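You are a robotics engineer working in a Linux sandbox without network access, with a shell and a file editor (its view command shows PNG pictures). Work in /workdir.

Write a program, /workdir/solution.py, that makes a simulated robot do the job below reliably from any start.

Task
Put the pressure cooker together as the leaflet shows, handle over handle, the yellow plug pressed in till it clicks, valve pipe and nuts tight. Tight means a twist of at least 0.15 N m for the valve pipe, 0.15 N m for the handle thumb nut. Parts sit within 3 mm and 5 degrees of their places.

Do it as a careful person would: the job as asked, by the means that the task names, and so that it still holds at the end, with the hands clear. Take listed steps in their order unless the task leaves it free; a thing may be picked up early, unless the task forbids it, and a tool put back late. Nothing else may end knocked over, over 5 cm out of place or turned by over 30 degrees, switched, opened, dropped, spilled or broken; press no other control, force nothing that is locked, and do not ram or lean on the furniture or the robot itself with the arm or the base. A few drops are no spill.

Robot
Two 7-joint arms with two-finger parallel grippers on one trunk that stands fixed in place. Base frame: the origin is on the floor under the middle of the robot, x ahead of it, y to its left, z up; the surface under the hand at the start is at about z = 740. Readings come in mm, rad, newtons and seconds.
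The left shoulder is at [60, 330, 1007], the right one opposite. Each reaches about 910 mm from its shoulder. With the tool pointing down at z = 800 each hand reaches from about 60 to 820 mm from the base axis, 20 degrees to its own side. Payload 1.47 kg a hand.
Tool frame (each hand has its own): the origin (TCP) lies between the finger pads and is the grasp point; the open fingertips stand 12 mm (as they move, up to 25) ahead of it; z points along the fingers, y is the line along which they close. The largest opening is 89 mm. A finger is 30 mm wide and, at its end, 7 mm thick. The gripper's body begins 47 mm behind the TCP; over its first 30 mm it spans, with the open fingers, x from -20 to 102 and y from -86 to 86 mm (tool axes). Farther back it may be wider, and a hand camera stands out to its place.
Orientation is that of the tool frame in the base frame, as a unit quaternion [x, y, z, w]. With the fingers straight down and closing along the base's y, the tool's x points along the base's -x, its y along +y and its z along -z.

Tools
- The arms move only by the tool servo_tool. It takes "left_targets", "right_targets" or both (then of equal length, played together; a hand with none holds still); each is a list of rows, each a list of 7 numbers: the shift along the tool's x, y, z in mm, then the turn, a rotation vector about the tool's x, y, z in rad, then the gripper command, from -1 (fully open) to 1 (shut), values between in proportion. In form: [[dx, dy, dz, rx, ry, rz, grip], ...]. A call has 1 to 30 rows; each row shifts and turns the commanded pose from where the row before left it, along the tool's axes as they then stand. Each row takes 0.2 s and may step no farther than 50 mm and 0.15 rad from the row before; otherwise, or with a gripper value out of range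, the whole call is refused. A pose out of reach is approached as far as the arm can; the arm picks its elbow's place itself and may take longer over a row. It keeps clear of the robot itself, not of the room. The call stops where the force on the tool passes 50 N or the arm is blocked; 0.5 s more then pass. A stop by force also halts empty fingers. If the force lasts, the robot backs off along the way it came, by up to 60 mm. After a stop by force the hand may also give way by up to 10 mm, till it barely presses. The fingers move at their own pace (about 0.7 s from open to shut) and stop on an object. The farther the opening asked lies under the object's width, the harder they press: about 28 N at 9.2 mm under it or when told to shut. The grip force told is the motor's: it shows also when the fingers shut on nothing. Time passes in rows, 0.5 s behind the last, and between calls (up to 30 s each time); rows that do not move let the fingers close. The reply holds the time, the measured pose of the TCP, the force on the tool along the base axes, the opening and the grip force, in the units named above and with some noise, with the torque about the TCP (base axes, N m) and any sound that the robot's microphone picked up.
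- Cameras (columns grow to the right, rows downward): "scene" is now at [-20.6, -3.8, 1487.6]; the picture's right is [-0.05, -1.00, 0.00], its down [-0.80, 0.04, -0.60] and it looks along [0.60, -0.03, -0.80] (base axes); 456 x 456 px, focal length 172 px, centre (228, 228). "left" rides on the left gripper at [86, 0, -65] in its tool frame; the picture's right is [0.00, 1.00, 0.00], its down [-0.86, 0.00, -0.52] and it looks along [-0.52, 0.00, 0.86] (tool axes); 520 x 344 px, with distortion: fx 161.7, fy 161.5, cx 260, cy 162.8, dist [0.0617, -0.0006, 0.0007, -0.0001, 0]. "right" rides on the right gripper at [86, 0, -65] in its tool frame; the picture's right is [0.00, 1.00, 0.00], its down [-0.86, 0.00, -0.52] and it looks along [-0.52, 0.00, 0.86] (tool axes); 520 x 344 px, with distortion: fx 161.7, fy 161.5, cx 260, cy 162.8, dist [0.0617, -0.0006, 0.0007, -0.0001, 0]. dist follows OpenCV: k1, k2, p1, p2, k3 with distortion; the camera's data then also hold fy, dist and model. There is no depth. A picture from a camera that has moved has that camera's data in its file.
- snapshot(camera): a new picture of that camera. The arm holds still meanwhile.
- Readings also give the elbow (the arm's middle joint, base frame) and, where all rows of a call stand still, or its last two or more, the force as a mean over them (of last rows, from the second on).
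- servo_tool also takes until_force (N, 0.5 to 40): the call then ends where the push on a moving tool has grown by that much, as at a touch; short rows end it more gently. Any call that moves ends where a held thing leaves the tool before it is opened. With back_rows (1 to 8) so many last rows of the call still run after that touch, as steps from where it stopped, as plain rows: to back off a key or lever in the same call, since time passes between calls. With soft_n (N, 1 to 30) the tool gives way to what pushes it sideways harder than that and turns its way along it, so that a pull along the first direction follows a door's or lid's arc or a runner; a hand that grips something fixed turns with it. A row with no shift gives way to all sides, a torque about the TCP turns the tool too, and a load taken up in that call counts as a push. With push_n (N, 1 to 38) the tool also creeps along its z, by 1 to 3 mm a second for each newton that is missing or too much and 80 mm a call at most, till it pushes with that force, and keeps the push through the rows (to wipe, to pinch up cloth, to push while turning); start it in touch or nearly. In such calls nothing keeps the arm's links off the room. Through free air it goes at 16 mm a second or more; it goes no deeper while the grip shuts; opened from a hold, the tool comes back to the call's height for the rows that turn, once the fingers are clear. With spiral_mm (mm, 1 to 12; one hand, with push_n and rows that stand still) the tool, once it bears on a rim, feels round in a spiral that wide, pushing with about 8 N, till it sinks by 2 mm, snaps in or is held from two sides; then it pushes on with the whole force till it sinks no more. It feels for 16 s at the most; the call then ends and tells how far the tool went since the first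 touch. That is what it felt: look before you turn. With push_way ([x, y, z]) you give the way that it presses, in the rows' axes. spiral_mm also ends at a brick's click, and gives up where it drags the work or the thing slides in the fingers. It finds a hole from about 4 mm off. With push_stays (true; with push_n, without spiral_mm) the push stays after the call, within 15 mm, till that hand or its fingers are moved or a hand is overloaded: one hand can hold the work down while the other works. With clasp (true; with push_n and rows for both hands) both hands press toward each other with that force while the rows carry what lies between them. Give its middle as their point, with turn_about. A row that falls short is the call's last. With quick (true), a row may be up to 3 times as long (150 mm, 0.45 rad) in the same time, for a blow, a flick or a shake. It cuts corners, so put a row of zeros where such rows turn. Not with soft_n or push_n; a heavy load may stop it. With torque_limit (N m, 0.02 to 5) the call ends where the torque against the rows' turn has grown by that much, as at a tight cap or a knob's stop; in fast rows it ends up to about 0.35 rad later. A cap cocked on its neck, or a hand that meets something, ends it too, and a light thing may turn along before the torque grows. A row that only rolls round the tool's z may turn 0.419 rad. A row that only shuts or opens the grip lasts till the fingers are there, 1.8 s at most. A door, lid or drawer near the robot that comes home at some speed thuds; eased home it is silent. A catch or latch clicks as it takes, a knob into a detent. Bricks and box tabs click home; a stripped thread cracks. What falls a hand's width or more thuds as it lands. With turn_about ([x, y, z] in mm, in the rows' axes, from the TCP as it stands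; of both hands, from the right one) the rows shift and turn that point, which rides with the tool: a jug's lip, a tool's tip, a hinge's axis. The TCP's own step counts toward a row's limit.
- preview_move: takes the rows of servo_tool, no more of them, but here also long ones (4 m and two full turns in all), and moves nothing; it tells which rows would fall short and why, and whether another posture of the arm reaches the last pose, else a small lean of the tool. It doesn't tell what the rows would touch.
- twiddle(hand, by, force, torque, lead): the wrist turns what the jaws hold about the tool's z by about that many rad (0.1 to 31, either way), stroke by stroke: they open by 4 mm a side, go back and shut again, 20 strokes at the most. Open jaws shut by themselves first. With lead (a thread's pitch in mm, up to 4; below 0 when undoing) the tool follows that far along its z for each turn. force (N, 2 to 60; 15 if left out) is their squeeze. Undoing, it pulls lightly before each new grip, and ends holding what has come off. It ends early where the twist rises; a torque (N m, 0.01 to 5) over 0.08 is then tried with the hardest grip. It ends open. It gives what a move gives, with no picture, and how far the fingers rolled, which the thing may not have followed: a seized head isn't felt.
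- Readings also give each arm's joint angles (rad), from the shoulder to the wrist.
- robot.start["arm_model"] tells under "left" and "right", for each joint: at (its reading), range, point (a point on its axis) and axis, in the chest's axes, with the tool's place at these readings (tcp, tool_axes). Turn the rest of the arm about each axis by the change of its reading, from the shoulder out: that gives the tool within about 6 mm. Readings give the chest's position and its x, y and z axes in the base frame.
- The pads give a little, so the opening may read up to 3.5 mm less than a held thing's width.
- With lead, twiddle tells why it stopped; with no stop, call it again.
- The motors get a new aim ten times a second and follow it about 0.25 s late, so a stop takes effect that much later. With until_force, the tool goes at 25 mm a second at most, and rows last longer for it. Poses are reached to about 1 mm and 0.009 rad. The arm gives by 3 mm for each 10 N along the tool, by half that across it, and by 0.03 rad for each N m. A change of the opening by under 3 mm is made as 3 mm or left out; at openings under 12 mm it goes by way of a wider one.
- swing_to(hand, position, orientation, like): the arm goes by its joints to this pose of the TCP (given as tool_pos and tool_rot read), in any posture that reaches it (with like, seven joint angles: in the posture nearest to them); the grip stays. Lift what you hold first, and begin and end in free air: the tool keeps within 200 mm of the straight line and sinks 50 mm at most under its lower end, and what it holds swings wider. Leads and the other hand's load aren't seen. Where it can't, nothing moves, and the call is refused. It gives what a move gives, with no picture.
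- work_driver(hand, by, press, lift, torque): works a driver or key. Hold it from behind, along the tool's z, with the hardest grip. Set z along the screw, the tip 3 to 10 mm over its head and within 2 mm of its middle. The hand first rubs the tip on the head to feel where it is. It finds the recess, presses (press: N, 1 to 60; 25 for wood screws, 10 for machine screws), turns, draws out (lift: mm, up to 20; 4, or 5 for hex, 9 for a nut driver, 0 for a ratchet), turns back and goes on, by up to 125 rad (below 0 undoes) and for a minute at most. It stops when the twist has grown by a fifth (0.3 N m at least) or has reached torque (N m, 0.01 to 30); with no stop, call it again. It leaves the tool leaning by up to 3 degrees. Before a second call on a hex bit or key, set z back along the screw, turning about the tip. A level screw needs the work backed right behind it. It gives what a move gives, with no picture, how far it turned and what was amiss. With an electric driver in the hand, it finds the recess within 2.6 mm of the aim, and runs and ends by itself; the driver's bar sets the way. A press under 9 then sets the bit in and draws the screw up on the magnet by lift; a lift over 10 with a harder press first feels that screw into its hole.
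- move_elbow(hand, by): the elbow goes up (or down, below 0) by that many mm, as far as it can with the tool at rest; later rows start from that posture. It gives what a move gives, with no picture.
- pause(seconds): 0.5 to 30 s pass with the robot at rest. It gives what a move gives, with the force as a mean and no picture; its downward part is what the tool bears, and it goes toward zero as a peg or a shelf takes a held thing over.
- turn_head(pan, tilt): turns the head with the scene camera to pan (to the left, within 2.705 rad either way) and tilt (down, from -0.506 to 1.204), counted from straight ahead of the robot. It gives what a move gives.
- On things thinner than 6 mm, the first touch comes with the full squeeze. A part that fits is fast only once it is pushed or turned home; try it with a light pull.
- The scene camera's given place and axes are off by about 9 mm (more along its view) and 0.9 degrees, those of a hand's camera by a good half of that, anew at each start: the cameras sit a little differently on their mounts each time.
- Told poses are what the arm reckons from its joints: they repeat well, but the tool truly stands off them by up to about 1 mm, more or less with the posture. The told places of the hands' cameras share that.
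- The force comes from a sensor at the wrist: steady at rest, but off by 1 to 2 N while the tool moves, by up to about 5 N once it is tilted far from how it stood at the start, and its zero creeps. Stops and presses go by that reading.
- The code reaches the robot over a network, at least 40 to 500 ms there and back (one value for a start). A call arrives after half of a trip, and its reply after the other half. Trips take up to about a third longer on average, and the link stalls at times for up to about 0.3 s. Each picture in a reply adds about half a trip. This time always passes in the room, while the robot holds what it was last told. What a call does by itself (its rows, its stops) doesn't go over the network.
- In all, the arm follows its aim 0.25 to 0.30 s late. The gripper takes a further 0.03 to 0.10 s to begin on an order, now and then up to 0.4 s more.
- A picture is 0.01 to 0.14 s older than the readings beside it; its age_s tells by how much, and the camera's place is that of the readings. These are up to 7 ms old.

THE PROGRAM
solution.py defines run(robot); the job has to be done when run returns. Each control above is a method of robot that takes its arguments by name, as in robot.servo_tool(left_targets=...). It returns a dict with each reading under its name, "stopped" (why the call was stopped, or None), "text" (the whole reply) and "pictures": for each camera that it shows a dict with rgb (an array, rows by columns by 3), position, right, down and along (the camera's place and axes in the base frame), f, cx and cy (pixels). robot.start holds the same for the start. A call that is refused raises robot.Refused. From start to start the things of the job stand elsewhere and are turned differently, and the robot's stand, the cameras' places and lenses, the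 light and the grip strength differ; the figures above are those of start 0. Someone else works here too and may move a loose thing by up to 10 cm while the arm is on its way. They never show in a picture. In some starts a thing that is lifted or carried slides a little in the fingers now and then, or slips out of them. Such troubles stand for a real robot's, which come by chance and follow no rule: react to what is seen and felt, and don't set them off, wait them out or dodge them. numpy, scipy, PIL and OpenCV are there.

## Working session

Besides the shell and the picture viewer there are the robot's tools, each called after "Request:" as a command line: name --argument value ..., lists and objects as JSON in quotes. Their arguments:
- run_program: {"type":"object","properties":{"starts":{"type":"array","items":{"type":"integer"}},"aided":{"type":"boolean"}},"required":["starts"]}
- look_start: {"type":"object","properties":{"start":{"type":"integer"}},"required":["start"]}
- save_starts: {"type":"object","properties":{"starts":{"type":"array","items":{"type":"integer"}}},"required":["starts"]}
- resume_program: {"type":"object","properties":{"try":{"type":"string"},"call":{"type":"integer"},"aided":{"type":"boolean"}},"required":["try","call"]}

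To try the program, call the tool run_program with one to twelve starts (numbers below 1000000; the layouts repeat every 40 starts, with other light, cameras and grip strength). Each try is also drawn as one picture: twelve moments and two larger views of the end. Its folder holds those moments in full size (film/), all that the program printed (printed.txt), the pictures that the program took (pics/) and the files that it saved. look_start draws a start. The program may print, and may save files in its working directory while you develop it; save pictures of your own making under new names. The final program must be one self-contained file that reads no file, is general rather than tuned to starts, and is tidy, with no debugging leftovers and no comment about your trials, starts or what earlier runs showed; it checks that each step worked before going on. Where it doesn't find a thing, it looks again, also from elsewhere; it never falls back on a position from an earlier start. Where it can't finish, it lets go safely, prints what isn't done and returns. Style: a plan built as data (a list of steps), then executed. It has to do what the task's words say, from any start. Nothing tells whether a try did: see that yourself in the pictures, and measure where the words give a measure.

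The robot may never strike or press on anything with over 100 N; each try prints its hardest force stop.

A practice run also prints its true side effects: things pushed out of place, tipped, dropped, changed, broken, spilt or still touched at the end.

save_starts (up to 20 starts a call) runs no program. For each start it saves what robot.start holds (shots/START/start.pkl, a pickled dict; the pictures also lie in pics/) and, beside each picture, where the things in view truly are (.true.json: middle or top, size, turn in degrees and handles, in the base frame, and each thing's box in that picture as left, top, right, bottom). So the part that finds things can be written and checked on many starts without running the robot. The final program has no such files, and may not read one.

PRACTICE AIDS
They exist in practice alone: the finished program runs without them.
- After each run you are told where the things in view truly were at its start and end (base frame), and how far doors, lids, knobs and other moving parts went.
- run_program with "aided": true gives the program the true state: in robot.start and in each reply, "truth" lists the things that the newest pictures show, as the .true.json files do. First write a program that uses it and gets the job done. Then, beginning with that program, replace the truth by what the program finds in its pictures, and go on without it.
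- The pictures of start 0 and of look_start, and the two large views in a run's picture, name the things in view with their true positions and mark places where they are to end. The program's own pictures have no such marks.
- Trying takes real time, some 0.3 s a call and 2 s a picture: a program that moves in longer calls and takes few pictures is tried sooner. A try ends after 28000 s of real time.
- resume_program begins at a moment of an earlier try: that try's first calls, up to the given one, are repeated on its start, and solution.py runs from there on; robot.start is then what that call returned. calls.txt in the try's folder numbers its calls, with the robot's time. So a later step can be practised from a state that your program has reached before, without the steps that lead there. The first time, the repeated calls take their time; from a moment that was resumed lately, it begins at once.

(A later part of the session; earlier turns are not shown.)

View /workdir/tmp/m.png

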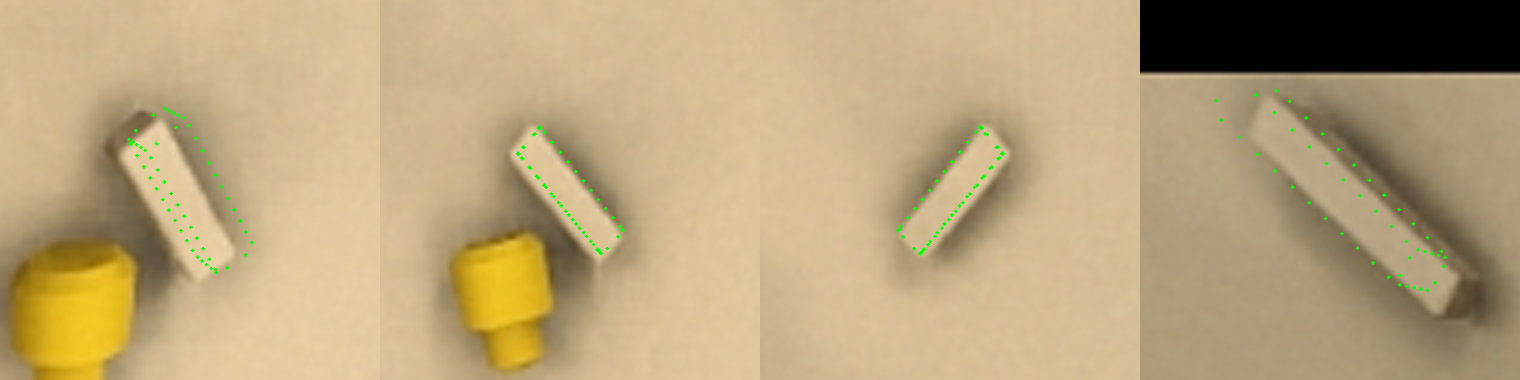

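```bash
cd /workdir && cmp solution.py tmp/solution_081.py && echo same && wc -l src/*.py && cat src/a_head.py src/b_solids.py
```

```text
same
    86 src/a_head.py
   240 src/b_solids.py
   185 src/c_view.py
    72 src/d_ring.py
   107 src/dbg.py
   220 src/e_find.py
   191 src/m_arm.py
   297 src/n_bench.py
   310 src/o_hands.py
   434 src/p_steps.py
    52 src/z_plan.py
  2194 total
"""Assemble the pressure cooker as its leaflet shows.

Lengths are in mm, forces in N, angles in rad unless a name says otherwise.
"""
from collections import namedtuple
from dataclasses import dataclass, field
from functools import lru_cache
from itertools import product

import cv2
import numpy as np
from scipy.optimize import least_squares
from scipy.spatial.transform import Rotation

# ---------------------------------------------------------------- geometry

X, Y, Z = np.eye(3)
rad = np.radians
norm = np.linalg.norm


def vec(*values):
    return np.array(values, float)


def unit(v):
    return v / np.maximum(norm(v, axis=-1, keepdims=True), 1e-9)


def turn(rotvec):
    return Rotation.from_rotvec(rotvec).as_matrix()


def rotvec(matrix):
    return Rotation.from_matrix(matrix).as_rotvec()


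def wrap(angle):
    return (angle + np.pi) % (2 * np.pi) - np.pi


def heading(v):
    return float(np.arctan2(v[1], v[0]))


def toward(angle):
    return vec(np.cos(angle), np.sin(angle), 0)


class Pose:
    """A rigid placement: origin p and axes R."""

    def __init__(self, p=(0, 0, 0), R=np.eye(3)):
        self.p, self.R = np.array(p, float), np.array(R, float)

    def __matmul__(self, other):
        if isinstance(other, Pose):
            return Pose(self.p + self.R @ other.p, self.R @ other.R)
        return self.p + np.asarray(other, float) @ self.R.T

    def inverse(self):
        return Pose(-self.R.T @ self.p, self.R.T)

    def shifted(self, by):
        return Pose(self.p + by, self.R)

    def nudged(self, by):
        """The pose moved by a shift and a rotation vector in its own axes."""
        return self @ Pose(by[:3], turn(by[3:]))

    @property
    def yaw(self):
        return heading(self.R[:, 0])

    @property
    def tilt(self):
        return float(np.arccos(np.clip(self.R[2, 2], -1, 1)))


def upright(p, yaw=0.0):
    return Pose(p, turn(Z * yaw))


def degrees(first, last, step):
    return rad(np.arange(first, last + step / 2, step))



# ---------------------------------------------------------------- solids

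SKIN = 0.1


def slab(start, way, low, high):
    """The stretch of start + t * way, for t from 0 to 1, that lies between low and high."""
    way = np.where(np.abs(way) < 1e-9, 1e-9, way)
    a, b = (low + SKIN - start) / way, (high - SKIN - start) / way
    return np.maximum(np.minimum(a, b), 0), np.minimum(np.maximum(a, b), 1)


def segment(a, b):
    """Points along a straight edge, and their tangents."""
    count = int(np.clip(norm(b - a) / 1.6, 1, 24))
    share = (np.arange(count)[:, None] + 0.5) / count
    return a + share * (b - a), np.tile(unit(b - a), (count, 1))


def circle(centre, radius):
    """Points round a level circle, and their tangents."""
    a = np.linspace(0, 2 * np.pi, int(np.clip(4 * radius, 20, 120)), endpoint=False)
    out = np.stack([np.cos(a), np.sin(a), 0 * a], 1)
    return centre + radius * out, np.cross(Z, out)


def distance(excess):
    """The signed distance to a solid, from how far points lie beyond each of its bounds."""
    return norm(np.maximum(excess, 0), axis=-1) + np.minimum(excess.max(-1), 0)


class Tube(namedtuple("Tube", "inner outer low high x", defaults=(0.0,))):
    """An upright tube or rod, with its axis at (x, 0)."""

    def hides(self, pts, eye):
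        way = eye - pts
        t0, t1 = slab(pts[..., 2], way[..., 2], self.low, self.high)
        start, way = pts[..., :2] - (self.x, 0), way[..., :2]
        nearest = np.clip(-(start * way).sum(-1) / ((way * way).sum(-1) + 1e-9), t0, t1)
        r0, r1, least = (norm(start + way * t[..., None], axis=-1) for t in (t0, t1, nearest))
        return (t0 < t1) & (least < self.outer - SKIN) & (np.maximum(r0, r1) > self.inner + SKIN)

    def gap(self, pts):
        r = norm(pts[:, :2] - (self.x, 0), axis=1)
        return distance(np.stack([np.maximum(r - self.outer, self.inner - r if self.inner else -self.outer),
                                  np.maximum(self.low - pts[:, 2], pts[:, 2] - self.high)], 1))

    def moved(self, x, z):
        return Tube(self.inner, self.outer, self.low + z, self.high + z, self.x + x)

    def edges(self, eye):
        """Its circles, and its sides as seen from eye."""
        axis = X * self.x
        found = [circle(axis + Z * z, r) for r in (self.inner, self.outer) if r for z in (self.low, self.high)]
        gap = norm((eye - axis)[:2])
        if gap > 1.2 * self.outer:
            for side in (-1, 1):
                foot = axis + self.outer * toward(heading(eye - axis) + side * np.arccos(self.outer / gap))
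                found.append(segment(foot + Z * self.low, foot + Z * self.high))
        return found


class Box(namedtuple("Box", "x0 x1 y0 y1 low high")):
    def hides(self, pts, eye):
        t0, t1 = slab(pts, eye - pts, np.array(self[::2]), np.array(self[1::2]))
        return t0.max(-1) < t1.min(-1)

    def gap(self, pts):
        return distance(np.maximum(np.array(self[::2]) - pts, pts - np.array(self[1::2])))

    def moved(self, x, z):
        return Box(*(np.array(self) + (x, x, 0, 0, z, z)))

    def edges(self, eye):
        xs, ys, zs = self[:2], self[2:4], self[4:]
        return ([segment(vec(xs[0], y, z), vec(xs[1], y, z)) for y in ys for z in zs]
                + [segment(vec(x, ys[0], z), vec(x, ys[1], z)) for x in xs for z in zs]
                + [segment(vec(x, y, zs[0]), vec(x, y, zs[1])) for x in xs for y in ys])


def hidden(solids, pose, pts, eye):
    """Which of the points the solids at pose hide from eye."""
    back = pose.inverse()
    pts, eye = back @ pts, back @ eye
    return np.any([solid.hides(pts, eye) for solid in solids], 0)


@lru_cache(maxsize=256)
def wireframe(solids):
    return np.concatenate([pts for solid in solids for pts, _ in solid.edges(vec(1000, 0, 0))])


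def separation(solids, pose, others, other_pose, far=40.0):
    """The distance between two groups of solids, up to far; below zero where they overlap."""
    least, there = far, pose.inverse() @ other_pose
    for these, those, placed in ((solids, others, there), (others, solids, there.inverse())):
        pts, bounds = placed @ wireframe(those), wireframe(these)
        pts = pts[((pts > bounds.min(0) - far) & (pts < bounds.max(0) + far)).all(1)]
        if len(pts):
            least = min(least, *(solid.gap(pts).min() for solid in these))
    return float(least)


# ---------------------------------------------------------------- the robot's hand

FULL_OPENING = 88.8
FINGER = 15.0  # half a finger's width
CAMERA_AXES = turn([-0.4260, -0.4259, 1.5285])
CAMERAS = {"left": Pose((86.1, 0.7, -65.5), CAMERA_AXES), "right": Pose((87.0, -0.85, -65.7), CAMERA_AXES)}
CAMERA_AND_WRIST = (Box(25, 102, -25, 25, -110, -47), Box(-55, -20, -24, 24, -125, -77),
                    Box(-42, 45, -55, 55, -260, -77))


def tip_length(opening):
    """How far the fingertips stand ahead of the TCP at this opening."""
    return float(np.interp(opening, [0, 11, 22, 36, 53, 71, 89], [24.5, 25.0, 24.9, 24.2, 22.1, 18.1, 12.0]))


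def hand_solids(opening, margin=0.0):
    """Boxes round the gripper's body and each finger's pad, carrier and links, in the tool frame."""
    half, tip, wide = round(opening) / 2, tip_length(round(opening)), FINGER + margin
    boxes = [Box(-22, 30, -86, 86, -105, -47 + margin)]
    for side in (-1, 1):
        boxes += [Box(-wide, wide, *sorted(side * (half + vec(0.5, 7.5 + margin))), -50, tip),
                  Box(-9 - margin, 9 + margin, *sorted(side * (half + vec(2, 13.5 + margin))), -50, tip - 6),
                  Box(-wide - 3, wide + 5, *sorted(side * (half + vec(2, 45))), -50, tip - 33)]
    return tuple(boxes)


# ---------------------------------------------------------------- the things
# Each has its origin under its middle. Pot, lid and handle have theirs on the
# cooker's axis, with x along the handles.

TABLE = 740.0
TRAY_FLOOR, TRAY_RIM, STAND = 4.0, 12.0, 8.0
FLANGE, LIP, LID_SEAT = 117.0, 123.0, 113.3
BOSS_TOP, STEM_TOP = 35.6, 47.0
SOCKET_X, SOCKET_TOP = -50.0, 29.3
BRACKET_TOP, STUD_TOP, STUDS_X = 17.0, 42.0, (94.0, 136.0)
TAB_TOP = 12.0
WASHER_STAND = vec(75, 35, 0)


def yellow(rgb, table):
    """Yellow plastic, or brass with its glints."""
    _, g, b = np.moveaxis(rgb, -1, 0)
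    _, green, blue_share = np.moveaxis(rgb / table, -1, 0)
    glint = (green > 1.25) & (blue_share < green * np.interp(green, (1.25, 1.8), (0.88, 0.96)))
    mask = glint | (g - b > 0.33 * (g + b) + 4)
    between = cv2.morphologyEx(mask.astype(np.uint8), cv2.MORPH_CLOSE, np.ones((13, 13))) > 0
    return mask | between & (g > min(1.25 * table[1], 235))


def blue(rgb, table):
    return rgb[..., 2] - rgb[..., 0] > 0.14 * (rgb[..., 2] + rgb[..., 0]) + 8


def black(rgb, table):
    red, _, blue_share = np.moveaxis(rgb / table, -1, 0)
    greyer_than_shade = blue_share > red * np.interp(red, (0.3, 0.42, 0.6), (0.8, 1.06, 1.2))
    return (red < 0.68) & (blue_share < 1.05) & greyer_than_shade & ~blue(rgb, table)


def grey(rgb, table):
    """Black plastic or bare steel."""
    red, _, blue_share = np.moveaxis(rgb / table, -1, 0)
    near_blue = cv2.dilate(blue(rgb, table).astype(np.uint8), np.ones((7, 7))) > 0
    return black(rgb, table) | (blue_share > 1.27 * red) & ~near_blue


@dataclass(frozen=True, eq=False)
class Kind:
    """A kind of thing. The solids in the slice telling have this tint.

    Small round parts are held with the fingertips at the height hold.
    """
    name: str
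    solids: tuple
    tint: object = None
    hold: float = 0.0
    telling: slice = field(default_factory=lambda: slice(None))

    @property
    def body(self):
        """The thickest of its solids."""
        return max(self.solids, key=lambda solid: solid.outer)

    @property
    def width(self):
        return 2 * self.body.outer

    @property
    def height(self):
        return max(solid.high for solid in self.solids)


def tray_rims(half):
    return (Box(-150, 150, -half, 3 - half, TRAY_FLOOR, TRAY_RIM), Box(-150, 150, half - 3, half, TRAY_FLOOR, TRAY_RIM),
            Box(-165, -162, -100, 100, TRAY_FLOOR, TRAY_RIM), Box(162, 165, -100, 100, TRAY_FLOOR, TRAY_RIM))


TRAYS = Kind("tray of the gasket", tray_rims(115)), Kind("tray of the lid", tray_rims(120))
RESTS = Kind("rests", (Box(66, 84, 26, 44, 0, TRAY_FLOOR + STAND),
                       *(Box(x - 10, x + 10, y - 10, y + 10, 0, 20) for x in (-13, 113) for y in (-63, 63))))
LEAFLET = Kind("leaflet", (Box(255, 420, -280, 280, 0, 350),))  # the room that it may take up behind the two trays
POT = Kind("pot", (Tube(80, 83.3, 0, LIP), Tube(83.3, 94.3, FLANGE - 3, FLANGE),
                   Box(83, 150, -12, 12, 98, 111), Box(150, 234, -13.7, 13.7, 98, 129.5)), black, telling=slice(3, 4))
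GASKET = Kind("gasket", (Tube(85.7, 93.4, 0, 8),))
LID = Kind("lid", (Tube(0, 99.2, 0, 13.5), Tube(0, 96.5, 13.5, 16.5), Tube(0, 14, 22, BOSS_TOP),
                   Tube(0, 3.9, BOSS_TOP, STEM_TOP - 1), Tube(5.6, 8.6, 20, SOCKET_TOP, SOCKET_X),
                   Box(80.3, 145.9, -13, 13, 14.5, BRACKET_TOP),
                   *(Tube(0, 2.8, BRACKET_TOP, STUD_TOP - 0.5, x) for x in STUDS_X)))
HANDLE = Kind("handle", (Box(82.3, 150, -13.8, 13.8, 0, TAB_TOP), Box(150, 234, -13, 13, 0, 17),
                         *(Tube(3.55, 3.6, TAB_TOP - 0.01, TAB_TOP, x) for x in STUDS_X)), black, telling=slice(1))
PLUG = Kind("plug", (Tube(0, 4.7, 0, 8), Tube(0, 7.9, 8, 19.5)), yellow, 10.0)
WASHER = Kind("washer", (Tube(4.3, 10.9, 0, 3),), blue)
PIPE = Kind("valve pipe", (Tube(0, 10.9, 0, 13.7), Tube(0, 3.3, 13.7, 29.3)), yellow, 4.0)
WEIGHT = Kind("weight", (Tube(0, 13.9, 0, 16), Tube(0, 13.8, 16, 24.5)), black, 10.0, slice(1, None))
NUT = Kind("nut", (Tube(0, 6.8, 0, 5), Tube(3, 10.5, 5, 16)), black, 8.0)
SMALL = (PLUG, WASHER, PIPE, WEIGHT, NUT)


@dataclass(eq=False)
class Thing:
    """A thing at a pose, with the solids of what has been mounted on it."""
    kind: Kind
    pose: Pose
    mounted: tuple = ()
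    inspected: bool = False

    @property
    def solids(self):
        return self.kind.solids + self.mounted

    @property
    def middle(self):
        pts = wireframe(self.kind.solids)
        return self.pose @ ((pts.min(0) + pts.max(0)) / 2)
```

```bash
cd /workdir && cat src/o_hands.py
```

```text
# ---------------------------------------------------------------- taking things up and setting them down

HOVER = 32.0
PECKS = 24
OVER_RIM = TABLE + TRAY_RIM + 1.3
MEETING = vec(470, 0, 1130)
HEAD_DOWN = -0.35  # the upward part of a part's axis below which it has to be turned first
SPOTS = np.array([(x, y, 0) for x, y in product(np.arange(-4, 4.1, 0.2), repeat=2)])

Grip = namedtuple("Grip", "pose opening width loose", defaults=(False,))  # a loose grip closes only to its width
Load = namedtuple("Load", "arm thing grip held")


def tips_at(p, axes, width):
    """The tool pose with these axes that has the middle of the fingertips at p, when they hold this width."""
    return Pose(p - axes[:, 2] * tip_length(width), axes)


def ready_grips(thing):
    """Grips on a small part from which it can be set on its seat: they leave its lower end free."""
    kind, axis = thing.kind, thing.pose.R[:, 2]
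    if axis[2] < HEAD_DOWN:
        return []
    if is_lying(thing):
        lean = rad(8)
        across = unit(Z - axis * axis[2])
        tips = thing.pose @ (Z * (kind.hold + FINGER)) + across * (FINGER * np.sin(lean) - kind.body.outer)
        poses = [tips_at(tips, pointing_down(heading(-axis), np.arcsin(axis[2]) - lean), kind.width)]
    else:
        poses = [tips_at(thing.pose @ (Z * kind.hold), pointing_down(yaw), kind.width) for yaw in degrees(0, 345, 15)]
    return [Grip(pose, kind.width + room, kind.width) for pose in poses for room in (16, 9)]


def laying_axes(thing, grip):
    """The tool's axes for laying the part down from this grip: as it was or, if head down, nearly on its side."""
    if thing.pose.R[2, 2] > HEAD_DOWN:
        return grip.pose.R
    x, _, z = grip.pose.R.T @ thing.pose.R[:, 2]
    lean = np.arctan(z / (x or 1e-9))
    return pointing_down(0, lean - rad(16) * (lean > rad(45)))


def spare_grips(thing, rim_way):
    """Grips on a small part that are only good for laying it elsewhere: leaning, off-centre, or over the tray's rim."""
    kind, lying, grips = thing.kind, is_lying(thing), []
    centre = thing.pose @ (Z * (kind.body.low + kind.body.high) / 2)
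    floor = (thing.pose @ wireframe(kind.solids))[:, 2].min()
    for turned, lean, cant, side, z in product(degrees(0, 330, 90 if lying else 30), degrees(-24, 24, 12),
                                               degrees(-20, 20, 20) if lying else [0], (-10, 0, 10), (floor, OVER_RIM)):
        axes = pointing_down((heading(thing.pose.R[:, 2]) if lying else rim_way) + turned, lean) @ turn(X * cant)
        endwise = lying and abs(np.sin(turned)) > 0.5
        width, p = (kind.height, thing.middle) if endwise else (kind.width, centre)
        aside = vec(p[0], p[1], z + FINGER * abs(np.sin(lean))) + side * unit(axes[:, 0] * (1, 1, 0))
        tips = aside + Z * (width / 2 + 12) * abs(np.sin(cant))
        tips += axes[:, 1] * ((p - tips) @ axes[:, 1])
        deep = (tips - centre) @ axes[:, 2] > 0.7
        if side * lean >= 0 and deep and not (endwise and (cant or kind is PIPE)):
            grips.append(Grip(tips_at(tips, axes, width), width + 10, width))
    return [grip for grip in grips if -0.45 < laying_axes(thing, grip)[2, 0] < 0.8]


def likeliest_spot(misses, seat):
    """Where the seat most likely is, after these contacts: at none of them, but nearer to those that went deeper."""
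    away = norm(SPOTS[:, None, :2] - misses[:, :2], axis=2)
    higher = misses[:, 2] - seat.mouth + np.maximum(seat.funnel - away, 0)
    common = higher.sum(1) / (len(misses) + 0.15)
    odds = (1 - 0.95 * np.exp(-(away / seat.play) ** 4)) * (0.05 + np.exp(-2.5 * (higher - common[:, None]) ** 2))
    return SPOTS[np.argmax(np.log(odds).sum(1) - norm(SPOTS, axis=1) - np.abs(common))]


class Hands(Bench):
    """The bench, with ways to take things up and to set them down."""

    def grip_merit(self, arm, thing, grip):
        """How good the grip is: roomy, wide open and not far rolled. Below zero it has no room."""
        on_stand = thing.kind is WASHER and thing.pose.p[2] > TABLE + TRAY_FLOOR + 1
        if on_stand and abs(np.sin(2 * (grip.pose.yaw - self.one(RESTS).pose.yaw))) > 0.28:
            return -1  # the fingers would ride up on the stand's corners
        merit = self.fitness(arm, grip.pose, grip.opening, thing)
        if merit > 0 and not on_stand:
            merit = min(merit, self.fitness(arm, grip.pose, grip.width, thing) + 1)
        return merit if merit < 0 else (min(merit, 6) + 0.2 * min(grip.opening - grip.width, 16)
                                        + 1 + np.cos(grip.pose.yaw) + 20 * (1 - grip.pose.R[2, 2]))

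    def grip_for(self, arm, thing, grips, move):
        """The grip that has most room both where the thing lies and where the move takes it."""
        def merit(grip):
            there = self.fitness(arm, move @ grip.pose, grip.opening, thing)
            return min(self.grip_merit(arm, thing, grip), 2 * there) * (1 + 0.001 * there)

        return best(grips, merit, f"there is no room to take the {thing.kind.name}")

    def check_place(self, view, thing, within):
        """See that the thing has not been moved, unless it was doubted here before and then found here again."""
        if thing.kind in SMALL and thing.pose.R[2, 2] > -0.9:
            there = coverage(view, thing.kind, thing.pose) > 0.5
        else:
            there = self.track(view, Thing(thing.kind, thing.pose, thing.mounted)) < within
        if not there and all(apart(thing.middle, place) > 3 for place in self.doubted):
            self.doubted.append(thing.middle)
            raise Trouble(f"the {thing.kind.name} is no longer where it was seen")

    def take(self, arm, thing, grip):
        """Close the hand on the thing. Returns the thing's pose in the tool frame."""
        arm.set_opening(grip.opening)
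        self.travel(arm, grip.pose.shifted(Z * HOVER))
        self.check_place(arm.look(), thing, max(4.5, 0.3 * (grip.opening - grip.width)))
        arm.touch(-Z * (HOVER - 3), 5, 5)
        if arm.tool.p[2] > grip.pose.p[2] + 6:
            self.barred.append(grip.pose)
            raise Trouble(f"the fingers met something on their way to the {thing.kind.name}")
        arm.settle(grip.pose.shifted(Z * 3), 0.4 if thing.kind in SMALL else 1.0)
        if is_lying(thing) or thing.kind is WASHER:
            arm.touch(-Z * 6, 3)  # down to the floor, or past the washer's underside
        else:
            arm.touch(-Z * 3, 4)
        arm.set_opening(grip.width if grip.loose else 0)
        if abs(arm.opening - grip.width) > 2.5:
            self.barred.append(grip.pose)
            raise Trouble(f"the fingers missed the {thing.kind.name}")
        held = arm.tool.inverse() @ thing.pose
        return held.shifted((grip.pose.inverse() @ thing.pose).p[1] * Y - held.p[1] * Y)

    def pick(self, arm, thing, grip):
        """Take the thing and lift it clear."""
        self.load = Load(arm, thing, grip, self.take(arm, thing, grip))
        self.things.remove(thing)
        arm.move(arm.aim.shifted(Z * 25), step=10)
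        self.check_load()

    def is_held(self):
        return self.load.arm.opening > self.load.grip.width - 2.5

    def check_load(self):
        if not self.is_held():
            raise Trouble(f"the {self.load.thing.kind.name} slipped out of the fingers")

    def note_slide(self, view):
        """Correct how a large thing sits in the fingers, where the view shows that it has slid."""
        arm, thing, grip, held = self.load
        tool, pads, pts = arm.tool, Z * 18, wireframe(thing.solids)
        starts = [tool @ Pose(pads + Z * z, turn(Y * angle)) @ Pose(-pads) @ held
                  for z, angle in product((0, 4, 8), (0, -0.08, 0.08))]
        fits = [fit([view], thing.solids, start, IN_FINGERS, (3, 2, 1.3), axes=tool.R, pivot=held.inverse() @ pads)
                for start in starts]
        pose, share = max(fits, key=lambda found: found[1] + 0.04 * (found is fits[0]))
        if share > 0.5 and norm(pose @ pts - tool @ held @ pts, axis=1).max() > 4:
            self.load = Load(arm, thing, grip, tool.inverse() @ pose)

    def carry(self, pose, to):
        """Bring what is held to pose, over the thing to, and see that both are as they should be."""
        arm, thing, _, held = self.load
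        self.travel(arm, pose @ held.inverse())
        self.check_load()
        view = arm.look()
        if thing.kind in (LID, HANDLE):
            self.note_slide(view)
        view.covers.append((thing.solids, pose))
        if thing.kind is not LID:
            self.check_place(view, to, 9)

    def let_go(self, arm, opening):
        self.load = None
        arm.set_opening(opening)
        arm.move(arm.aim.shifted(Z * 30), step=15)

    def lay_down(self, pose):
        """Set what is held down at pose."""
        arm, thing, grip, held = self.load
        self.travel(arm, (pose @ held.inverse()).shifted(Z * 15))
        arm.touch(-Z * 20, 3)
        self.things.append(Thing(thing.kind, pose, thing.mounted))
        self.let_go(arm, grip.opening)

    def hand_over(self, held):
        """Pass what is held to the other hand, which comes from the far side and is to have it at the pose held."""
        giver, thing, grip, _ = self.load
        taker = self.other_arm(giver)
        self.travel(giver, Pose(MEETING, pointing_down(taker.sense * np.pi / 2, np.pi / 2)))
        self.note_slide(giver.look())
        goal = giver.tool @ self.load.held @ held.inverse()
        taker.set_opening(grip.opening + 14)
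        self.travel(taker, goal @ Pose(-Z * 200), alone=False)
        taker.move(goal @ Pose(-Z * 45))
        if taker.touch(goal.p - taker.aim.p, 6, 5):
            raise Trouble(f"the fingers met something on their way to the {thing.kind.name}")
        taker.set_opening(0)
        if abs(taker.opening - grip.width) > 2.5:
            raise Trouble(f"the fingers missed the {thing.kind.name}")
        self.load = Load(taker, thing, grip, held)
        giver.set_opening(grip.opening + 14)
        giver.move(giver.aim @ Pose(-Z * 200))
        self.park(giver)

    def drag(self, thing, grips, goal):
        """Slide the thing to goal, by the best of the grips, which are given in its own frame."""
        start = thing.pose
        angle = wrap(goal.yaw - start.yaw)
        angles = [angle] + [angle - np.sign(angle) * 2 * np.pi] * (abs(angle) > 2.4)

        def way(angle, count):
            return [upright(start.p + share * (goal.p - start.p), start.yaw + share * angle)
                    for share in np.linspace(0, 1, count)]

        def merit(option):
            arm, grip, angle = option
            poses = [pose @ grip.pose for pose in way(angle, 9)]
            rolls = np.unwrap([arm.roll(pose) for pose in poses])
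            slack = min(arm.slack(pose.shifted(Z * HOVER)) for pose in poses)
            room = min(20 * (MOST_ROLL - np.abs(rolls).max()), slack / 3)
            return room if room < 0 else min(room, 12) + 6 * (grip.width > 20) + (arm is self.arms["right"])

        options = list(product(self.arms.values(), grips, angles))
        arm, grip, angle = best(options, merit, f"the {thing.kind.name} is out of reach")
        self.take(arm, thing, grip._replace(pose=start @ grip.pose))
        held = thing.pose.inverse() @ arm.aim
        arm.follow([pose @ held for pose in way(angle, int(max(apart(goal.p, start.p) / 10, abs(angle) / 0.06)) + 3)])
        end = arm.tool @ held.inverse()
        thing.pose = upright((*end.p[:2], start.p[2]), end.yaw)
        self.let_go(arm, grip.opening)

    def free_grips(self, arm, thing, grips):
        """Those of the grips that have room and have not failed before, the roomiest first."""
        merits = np.array([-1 if self.is_barred(grip.pose) else self.grip_merit(arm, thing, grip) for grip in grips])
        return [grips[k] for k in np.argsort(-merits) if merits[k] > 0]

    def laying_place(self, arm, thing, grip):
        """The pose in which to lay a small part down from this grip, so that a ready grip has room; or None."""
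        tray, held = self.one(TRAYS[0]).pose, grip.pose.inverse() @ thing.pose
        rest = resting(thing.kind, laying_axes(thing, grip) @ held.R)
        poses = [upright(tray @ vec(x, y, TRAY_FLOOR), yaw) @ rest
                 for x, y, yaw in product(range(-120, 71, 38), (-66, -22, 22, 66), degrees(0, 330, 30))]
        others = [other for other in self.all_of(*SMALL) if other is not thing]

        def merit(pose):
            laid, tool = Thing(thing.kind, pose), pose @ held.inverse()
            ready = min(ready_grips(laid), key=lambda ready: abs(arm.roll(ready.pose)))
            if (max(abs(arm.roll(ready.pose)) + 0.5, abs(arm.roll(tool))) > MOST_ROLL
                    or any(apart(other.middle, laid.middle) < 45 for other in others)):
                return -1
            room = min(self.fitness(arm, tool, grip.opening, thing),
                       self.fitness(arm, ready.pose, ready.opening, thing))
            return room * (2 - abs(arm.roll(ready.pose)) / 3 - apart(laid.middle, thing.middle) / 1000)

        pose = max(poses, key=merit)
        return pose if merit(pose) > 0 else None

    def make_room(self, arm, thing):
        """Shift the part or, where the fingers do not get at it, one of its neighbours."""
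        near = [other for other in self.all_of(*SMALL) if apart(other.middle, thing.middle) < 75]
        for other in sorted(near, key=lambda other: apart(other.middle, thing.middle)):
            other = other if other is thing else self.inspect(arm, other)
            grips = spare_grips(other, self.one(TRAYS[0]).pose.yaw) if other else []
            for grip in self.free_grips(arm, other, grips)[:3]:
                pose = self.laying_place(arm, other, grip)
                if pose:
                    self.pick(arm, other, grip)
                    return self.lay_down(pose)
        self.barred.clear()
        raise Trouble(f"the fingers do not get at the {thing.kind.name}")

    def fetch(self, kind):
        """Take up a small part of this kind."""
        for _ in range(6):
            thing = self.find(kind)
            arm = self.nearest_arm(thing.middle)
            grips = self.free_grips(arm, thing, ready_grips(thing))
            if grips:
                return self.pick(arm, thing, grips[0])
            self.make_room(arm, thing)
        raise Trouble(f"the {kind.name} could not be taken up")

    def insert(self, pose, seat):
        """Lower what is held to pose, trying the likeliest spots round about till it has entered the seat.

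        A part that has slid in the fingers meets the seat's mouth sooner, so the highest contact marks the mouth.
        """
        arm, goal = self.load.arm, pose @ self.load.held.inverse()
        push = seat.push + 2 * (goal.R[2, 2] > -0.8)  # a level hand moves less smoothly
        contacts, drift, mouth, height = np.zeros((0, 3)), np.zeros(3), seat.mouth, seat.mouth + 6
        for _ in range(PECKS):
            spot = likeliest_spot(contacts[contacts[:, 2] >= mouth - seat.entry], seat)
            arm.settle(goal.shifted(spot - drift + Z * height), 0.3)
            arm.touch(-Z * (height + 3), push)
            arm.rest()
            self.check_load()
            off = arm.tool.p - goal.p
            if off[2] < mouth - seat.entry:
                return off[2]
            drift = np.clip(drift + 0.7 * (off - spot) * (1, 1, 0), -2, 2)
            contacts = np.vstack([contacts, off])
            mouth = max(mouth, off[2] - 1)
            height = max(off[2] + 5, mouth + 2.5)
            arm.move(arm.aim.shifted(Z * (height - off[2])))
        raise Trouble(f"the {seat.kind.name} did not go on its seat")

    def back_off(self):
        """Put back what is held, and bring both hands into free air."""
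        for arm in self.arms.values():
            arm.aim = arm.tool
        if self.load and self.is_held() and not self.load.arm.touch(Z * 20, 12, 4):
            self.lay_down(self.load.thing.pose)
        self.load = None
        for arm in self.arms.values():
            if arm.grip > 0.9:
                arm.set_opening(min(arm.opening + 12, FULL_OPENING))
            if arm.aim.p[2] < 960:
                arm.approach(arm.aim.shifted(Z * 50 - arm.aim.R[:, 2] * 30 * (arm.aim.R[2, 2] < -0.5)), step=20)
```

```bash
cd /workdir && cat src/n_bench.py && grep -n "RESTS" src/*.py
```

```text
# ---------------------------------------------------------------- the bench: what is where, and how to get there

PARKING = {"left": vec(400, 450, 1020), "right": vec(400, -450, 1020)}
STATIONS = (("left", vec(620, 330, 1120)), ("right", vec(620, -320, 1120)), ("right", vec(640, 0, 1150)))
STATION_SHIFTS = (vec(0, 0, 0), vec(-90, 70, -20), vec(70, -70, -20))
GAUGE_VIEWS = ((110, (-40, 0, 0)), (250, (-40, 0, 0)),
               (180, (-120, 70, 10)), (180, (-120, -70, 10)), (180, (-100, 0, 90)))
MOST_ROLL = 2.35
WIDEST_GRIP = 60


def best(options, merit, lack):
    """The option of the highest merit, which must not be below zero."""
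    merits = [merit(option) for option in options]
    if not merits or max(merits) < 0:
        raise Trouble(lack)
    return options[int(np.argmax(merits))]


def apart(p, q):
    return float(norm((p - q)[:2]))


def from_path(p, a, b):
    """The level distance of p from the straight way between a and b."""
    way = (b - a)[:2]
    return apart(p, a + (b - a) * np.clip((p - a)[:2] @ way / (way @ way + 1e-9), 0, 1))


class Bench:
    """The two arms, and the things on the table as last seen."""

    def __init__(self, robot):
        readings = dict(robot.start)
        self.arms = {side: Arm(robot, readings, side) for side in SHOULDERS}
        self.things = []
        self.fitted = []
        self.barred = []
        self.doubted = []
        self.load = None
        self.view = None

    def all_of(self, *kinds):
        return [thing for thing in self.things if thing.kind in kinds]

    def one(self, kind):
        return next(iter(self.all_of(kind)), None)

    def put(self, kind, pose):
        """Note the pose of a thing of which there is only one."""
        if self.one(kind) is None:
            self.things.append(Thing(kind, pose))
        self.one(kind).pose = pose

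    def covers(self, but=None):
        return [(thing.solids, thing.pose) for thing in self.all_of(POT, LID) if thing is not but]

    def on_floor(self, p, near=11):
        """The point under p on the table, on a tray or, if that is so near, on the washer's stand."""
        on_tray = any((np.abs(tray.pose.inverse() @ p)[:2] < (163, 113)).all() for tray in self.all_of(*TRAYS))
        on_stand = any(apart(rests.pose @ WASHER_STAND, p) < near for rests in self.all_of(RESTS))
        return vec(p[0], p[1], TABLE + TRAY_FLOOR * on_tray + STAND * on_stand)

    def is_open_table(self, p):
        """Whether what shows at p can be a loose part: no mirror image in the pot, shadow of the lid or print."""
        return (all(apart(p, pot.pose.p) > 95 for pot in self.all_of(POT))
                and all(apart(p, lid.pose.p) > 120 or LID in self.fitted for lid in self.all_of(LID))
                and all(LEAFLET.solids[0].gap((p - leaflet.pose.p)[None]) > 15 for leaflet in self.all_of(LEAFLET)))

    # Room for the hand

    def is_barred(self, pose):
        """Whether a grip at about this pose has failed before."""
        return any(norm(pose.p - other.p) < 15 and norm(rotvec(other.R.T @ pose.R)) < 0.6 for other in self.barred)

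    def fitness(self, arm, pose, opening, but=None):
        """Up to 10: how well the arm reaches pose and the hand has room there. Below zero it does not."""
        merit = min(10, arm.slack(pose) / 3, 20 * (MOST_ROLL - abs(arm.roll(pose))))
        if self.is_barred(pose):
            merit = min(merit, 0.1)
        hand = hand_solids(opening) + CAMERA_AND_WRIST
        for thing in self.things:
            if merit > 0 and thing is not but and apart(thing.middle, pose.p) < 330:
                merit = min(merit, separation(hand, pose, thing.solids, thing.pose, 12.0) - 1.5)
        return merit

    def is_roomy(self, arm, pose):
        """Whether the hand can stand at pose, and shut there or open for a grip."""
        return all(self.fitness(arm, pose, opening) > 5 for opening in (arm.opening, 0, WIDEST_GRIP))

    def nearest_arm(self, p):
        return self.arms["left" if p[1] > 170 else "right"]

    def other_arm(self, arm):
        return self.arms["left" if arm.side == "right" else "right"]

    def bulk(self, arm, pose):
        """How far the hand at pose, with what it holds, reaches below the TCP and sideways."""
        pts = np.array([vec(0, 0, -28 if pose.R[2, 2] < -0.85 else -50), vec(105, 0, 0)])
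        if self.load and self.load.arm is arm:
            pts = np.r_[pts, (pose @ self.load.held) @ wireframe(self.load.thing.solids) - pose.p]
        return -pts[:, 2].min(), norm(pts[:, :2], axis=1).max()

    def travel(self, arm, goal, alone=True):
        """Bring the hand to goal over all that lies between; if it is to be alone there, the other hand makes way."""
        if alone and apart(self.other_arm(arm).aim.p, goal.p) < 480:
            self.park(self.other_arm(arm))
        start, level = arm.aim, TABLE + 60
        if apart(start.p, goal.p) < 25 and norm(rotvec(start.R.T @ goal.R)) < 0.15:
            return arm.move(goal)
        hang, radius = np.maximum(self.bulk(arm, start), self.bulk(arm, goal))
        pot = self.one(POT)
        if pot is None or any(from_path(pot.pose @ (X * x), start.p, goal.p) < reach + radius
                              for x, reach in ((0, 110), (150, 30), (220, 30))):
            level = 10 + max([TABLE + 130] + [(pose @ wireframe(solids))[:, 2].max() for solids, pose in self.covers()])
        up, over = (arm.within_reach(pose.shifted(Z * max(level + hang - pose.p[2], 0))) for pose in (start, goal))
        arm.approach(*((up, over) if arm.is_plain() else (up,)))
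        if not (arm.is_at(over) or arm.swing(over)):
            arm.approach(over)
            if not (arm.is_at(over) or arm.swing(over)):
                raise Trouble(f"the {arm.side} arm finds no way")
        if norm(over.p - goal.p) > 0 or not arm.is_at(goal):
            arm.move(goal)

    def park(self, arm):
        if norm(arm.aim.p - PARKING[arm.side]) > 10:
            arm.approach(arm.aim.shifted(Z * max(990 - arm.aim.p[2], 0)), Pose(PARKING[arm.side], pointing_down(np.pi)))

    # Looking

    def look_over(self, arm, p, height, yaw=np.pi):
        """A view down on p, as near to this height and yaw as the hand finds room."""
        def pose_of(option):
            more, turned, lean = option
            return camera_at(p + Z * (height + more) - toward(yaw + turned) * (20 - height * np.tan(lean)),
                             yaw + turned, lean)

        options = sorted(product((0, 30, 60, 120), degrees(-180, 150, 30), (0, rad(25))),
                         key=lambda option: option[0] + 20 * abs(option[1]) + 150 * option[2])
        for pose in map(pose_of, options):
            if self.is_roomy(arm, pose):
                self.travel(arm, pose)
                self.view = arm.look()
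                return self.view
        raise Trouble("there is no room to look from")

    def note_small_parts(self, view, within):
        """Put what the view shows of the small parts in place of what was known there."""
        found = small_parts(view, self.on_floor, self.covers(), within)
        for thing in self.all_of(*SMALL):
            in_sight = apart(thing.middle, view.camera.p) < within - 10 and view.shows(
                circle(thing.middle, 24)[0], self.covers()).all()
            if in_sight or any(apart(thing.middle, other.middle) < 16 for other in found):
                self.things.remove(thing)
        found = [thing for thing in found if self.is_open_table(thing.middle)]
        self.things += found
        return found

    def survey(self, shift=STATION_SHIFTS[0]):
        """Look over the whole table, and note all that is not yet part of the cooker."""
        views = []
        for side, eye in STATIONS:
            self.travel(self.arms[side], camera_at(eye + shift, np.pi, rad(20)))
            views.append(self.arms[side].look())
        left, right, middle = views

        def note(kind, findings, least):
            pose, merit = max(findings, key=lambda finding: finding[1])
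            if merit > least:
                self.put(kind, pose)

        if LID in self.fitted:
            pose, score = spot_round(middle, LID, TABLE + LID_SEAT)
            if score > 0.2 and apart(pose.p, self.one(LID).pose.p) > 20:
                self.put(LID, pose)
                self.one(POT).pose.p = pose.p - Z * LID_SEAT
        else:
            note(POT, [spot_round(middle, POT, TABLE)], 0.2)
            note(LID, [spot_round(left, LID, TABLE + TRAY_FLOOR, self.covers(self.one(LID)))], 0.2)
        if GASKET not in self.fitted:
            heights = TABLE + vec(TRAY_FLOOR + STAND, FLANGE)
            note(GASKET, [spot_gasket(view, z) for view in (right, middle) for z in heights], 0.4)
        for tray, view, kind in zip(TRAYS, (right, left), (GASKET, LID)):
            if self.one(tray):
                self.put(tray, spot_tray(view, tray, self.one(tray).pose.p, 12, self.covers()))
            elif self.one(kind):
                self.put(tray, spot_tray(view, tray, self.one(kind).pose.p - X * 45, 100, self.covers()))
        if self.one(TRAYS[0]):
            self.put(RESTS, self.one(TRAYS[0]).pose)
        if all(map(self.one, TRAYS)):
            self.put(LEAFLET, Pose(np.mean([tray.pose.p for tray in self.all_of(*TRAYS)], 0)))
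        if HANDLE not in self.fitted:
            note(HANDLE, [spot_handle(view, self.on_floor, self.covers()) for view in views], 0.1)
        for view in (left, middle, right):
            self.note_small_parts(view, 330)

    def track(self, view, thing, all_round=False):
        """Correct the thing's pose from a close view; with all_round, that of a pot or lid which may have been moved.

        Returns how far it stands or is turned from where it was thought to be; endlessly far if it does not show.
        """
        covers, pivot = self.covers(thing) * (LID not in self.fitted), X * 158 * (thing.kind is HANDLE)
        if thing.kind is GASKET:
            pose, misfit = fit_ring([view], thing.pose, False)
            shows = misfit < 0.6
        elif all_round:
            pose = thing.pose
            for span, step in ((108, 3), (4, 1)):
                pose = search(view, on_axis(thing.solids), [pose], span, step, covers, 250)[0]
            pose, score = spot_turn(view, thing, pose, covers, 0.06)
            pose, share = fit([view], thing.solids, pose, LEVEL_TURNED, covers=covers)
            shows = share > 0.42 and score > 0.1
        else:
            turned = [thing.pose @ upright(pivot, yaw) @ Pose(-pivot) for yaw in degrees(-8, 8, 2)]
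            pose = search(view, thing.solids, turned, 7.5, 1.25, covers, 250)[0]
            pose, share = fit([view], thing.solids, pose, LEVEL_TURNED, covers=covers, pivot=pivot)
            shows = share > 0.35
        if not shows:
            return np.inf
        moved = max(apart(pose @ pivot, thing.pose @ pivot), 50 * abs(wrap(pose.yaw - thing.pose.yaw)) * all_round)
        thing.pose = pose
        if thing.kind is LID and LID in self.fitted:
            self.one(POT).pose = Pose(pose.p - Z * LID_SEAT, self.one(POT).pose.R)
        return moved

    def look_across(self, arm, thing, p, height):
        """A view down on p with the thing's length across the picture, where it is widest."""
        yaws = thing.pose.yaw + vec(1, -1) * np.pi / 2
        return self.look_over(arm, p, height, min(yaws, key=lambda yaw: abs(arm.roll(Pose(p, pointing_down(yaw))))))

    def look_round(self, arm, p):
        """Views down on p from three sides."""
        return [self.look_over(arm, p - 55 * toward(yaw), 180, yaw) for yaw in arm.bearing(p) + np.pi + vec(2, -2, 0)]

    def inspect_small(self, arm, thing, yaw):
        """Look at a small part from above and from the side. It is forgotten unless it shows."""
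        p = thing.middle
        self.things = [other for other in self.things if other is not thing]
        views = [self.look_over(arm, p, 135, yaw)]
        thing = min(self.note_small_parts(views[0], 150), key=lambda other: apart(other.middle, p), default=None)
        if thing is None or apart(thing.middle, p) > 20:
            return None
        poses = [arm.aim @ Pose((0, side, -height)) for height in (0, 35) for side in (-105, 105)]
        poses = [pose for pose in poses if self.is_roomy(arm, pose) and not any(
            hidden(*cover, circle(thing.middle, 20)[0], (pose @ CAMERAS[arm.side]).p).any() for cover in self.covers())]
        if poses:
            self.travel(arm, poses[0])
            views.append(arm.look())
        places = [self.on_floor(thing.middle)]
        if poses and thing.kind is WASHER:  # two views tell whether it is on its stand, even if the tray has shifted
            places = [self.on_floor(thing.middle, near) for near in (0, 40)]
        seen = identify(views, places, thing.kind.tint)
        thing.kind, thing.pose, thing.inspected = seen.kind, seen.pose, True
        return thing

    def inspect(self, arm, thing, yaw=np.pi):
        """Look closely at the thing. Returns it as it is seen now, or None."""
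        if thing.kind in SMALL:
            return self.inspect_small(arm, thing, yaw)
        if thing.kind is GASKET:
            pose, misfit = fit_ring(self.look_round(arm, thing.middle), thing.pose, True)
            thing.pose = pose if misfit < 0.6 else thing.pose
            return thing if misfit < 0.6 else None
        if thing.kind is HANDLE:
            view = self.look_across(arm, thing, thing.middle, 190)
            thing.pose = spot_handle(view, self.on_floor, self.covers())[0] or thing.pose
        else:
            view = self.look_across(arm, thing, thing.pose @ vec(55, 0, LIP if thing.kind is POT else 15), 200)
        return thing if self.track(view, thing, thing.kind in (POT, LID)) < 25 else None

    def find(self, kind, arm=None):
        """A thing of this kind, freshly seen from near. Where it is not found, the table is looked over anew."""
        for shift, yaw in zip((*STATION_SHIFTS, None), rad((180, 180, 240, 120))):
            for _ in range(5 if kind in SMALL else 2):
                alike = [thing for thing in self.all_of(*SMALL) if thing.kind.tint is kind.tint and not thing.inspected]
                thing = self.one(kind) or next(iter(alike), None)
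                thing = thing and self.inspect(arm or self.nearest_arm(thing.middle), thing, yaw)
                if thing and thing.kind is kind:
                    return thing
            if shift is not None:
                self.survey(shift)
        raise Trouble(f"the {kind.name} was not found")

    def gauge(self, arm, ring):
        """Find how the hand's camera truly sits, from five views of the gasket at ring. Returns its place."""
        views = []
        for yaw, offset in GAUGE_VIEWS:
            poses = [Pose(ring + Z * height + offset, pointing_down(rad(yaw))) for height in range(85, 200, 20)]
            self.travel(arm, next((pose for pose in poses if self.fitness(arm, pose, arm.opening) > 8), poses[-1]))
            views.append(arm.look())
        mount, ring, misfit = solve_mount(views, ring)
        if misfit > 0.4:
            raise Trouble("the views of the gasket do not agree")
        arm.mount = mount
        return ring
src/b_solids.py:205:RESTS = Kind("rests", (Box(66, 84, 26, 44, 0, TRAY_FLOOR + STAND),
src/dbg.py:99:    kinds={k.name:k for k in (*TRAYS,RESTS,LEAFLET,POT,GASKET,LID,HANDLE,*SMALL)}
src/n_bench.py:63:        on_stand = any(apart(rests.pose @ WASHER_STAND, p) < near for rests in self.all_of(RESTS))
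src/n_bench.py:191:            self.put(RESTS, self.one(TRAYS[0]).pose)
src/o_hands.py:79:        if on_stand and abs(np.sin(2 * (grip.pose.yaw - self.one(RESTS).pose.yaw))) > 0.28:
src/p_steps.py:396:                    for other in self.all_of(*TRAYS, RESTS, *SMALL)]
```

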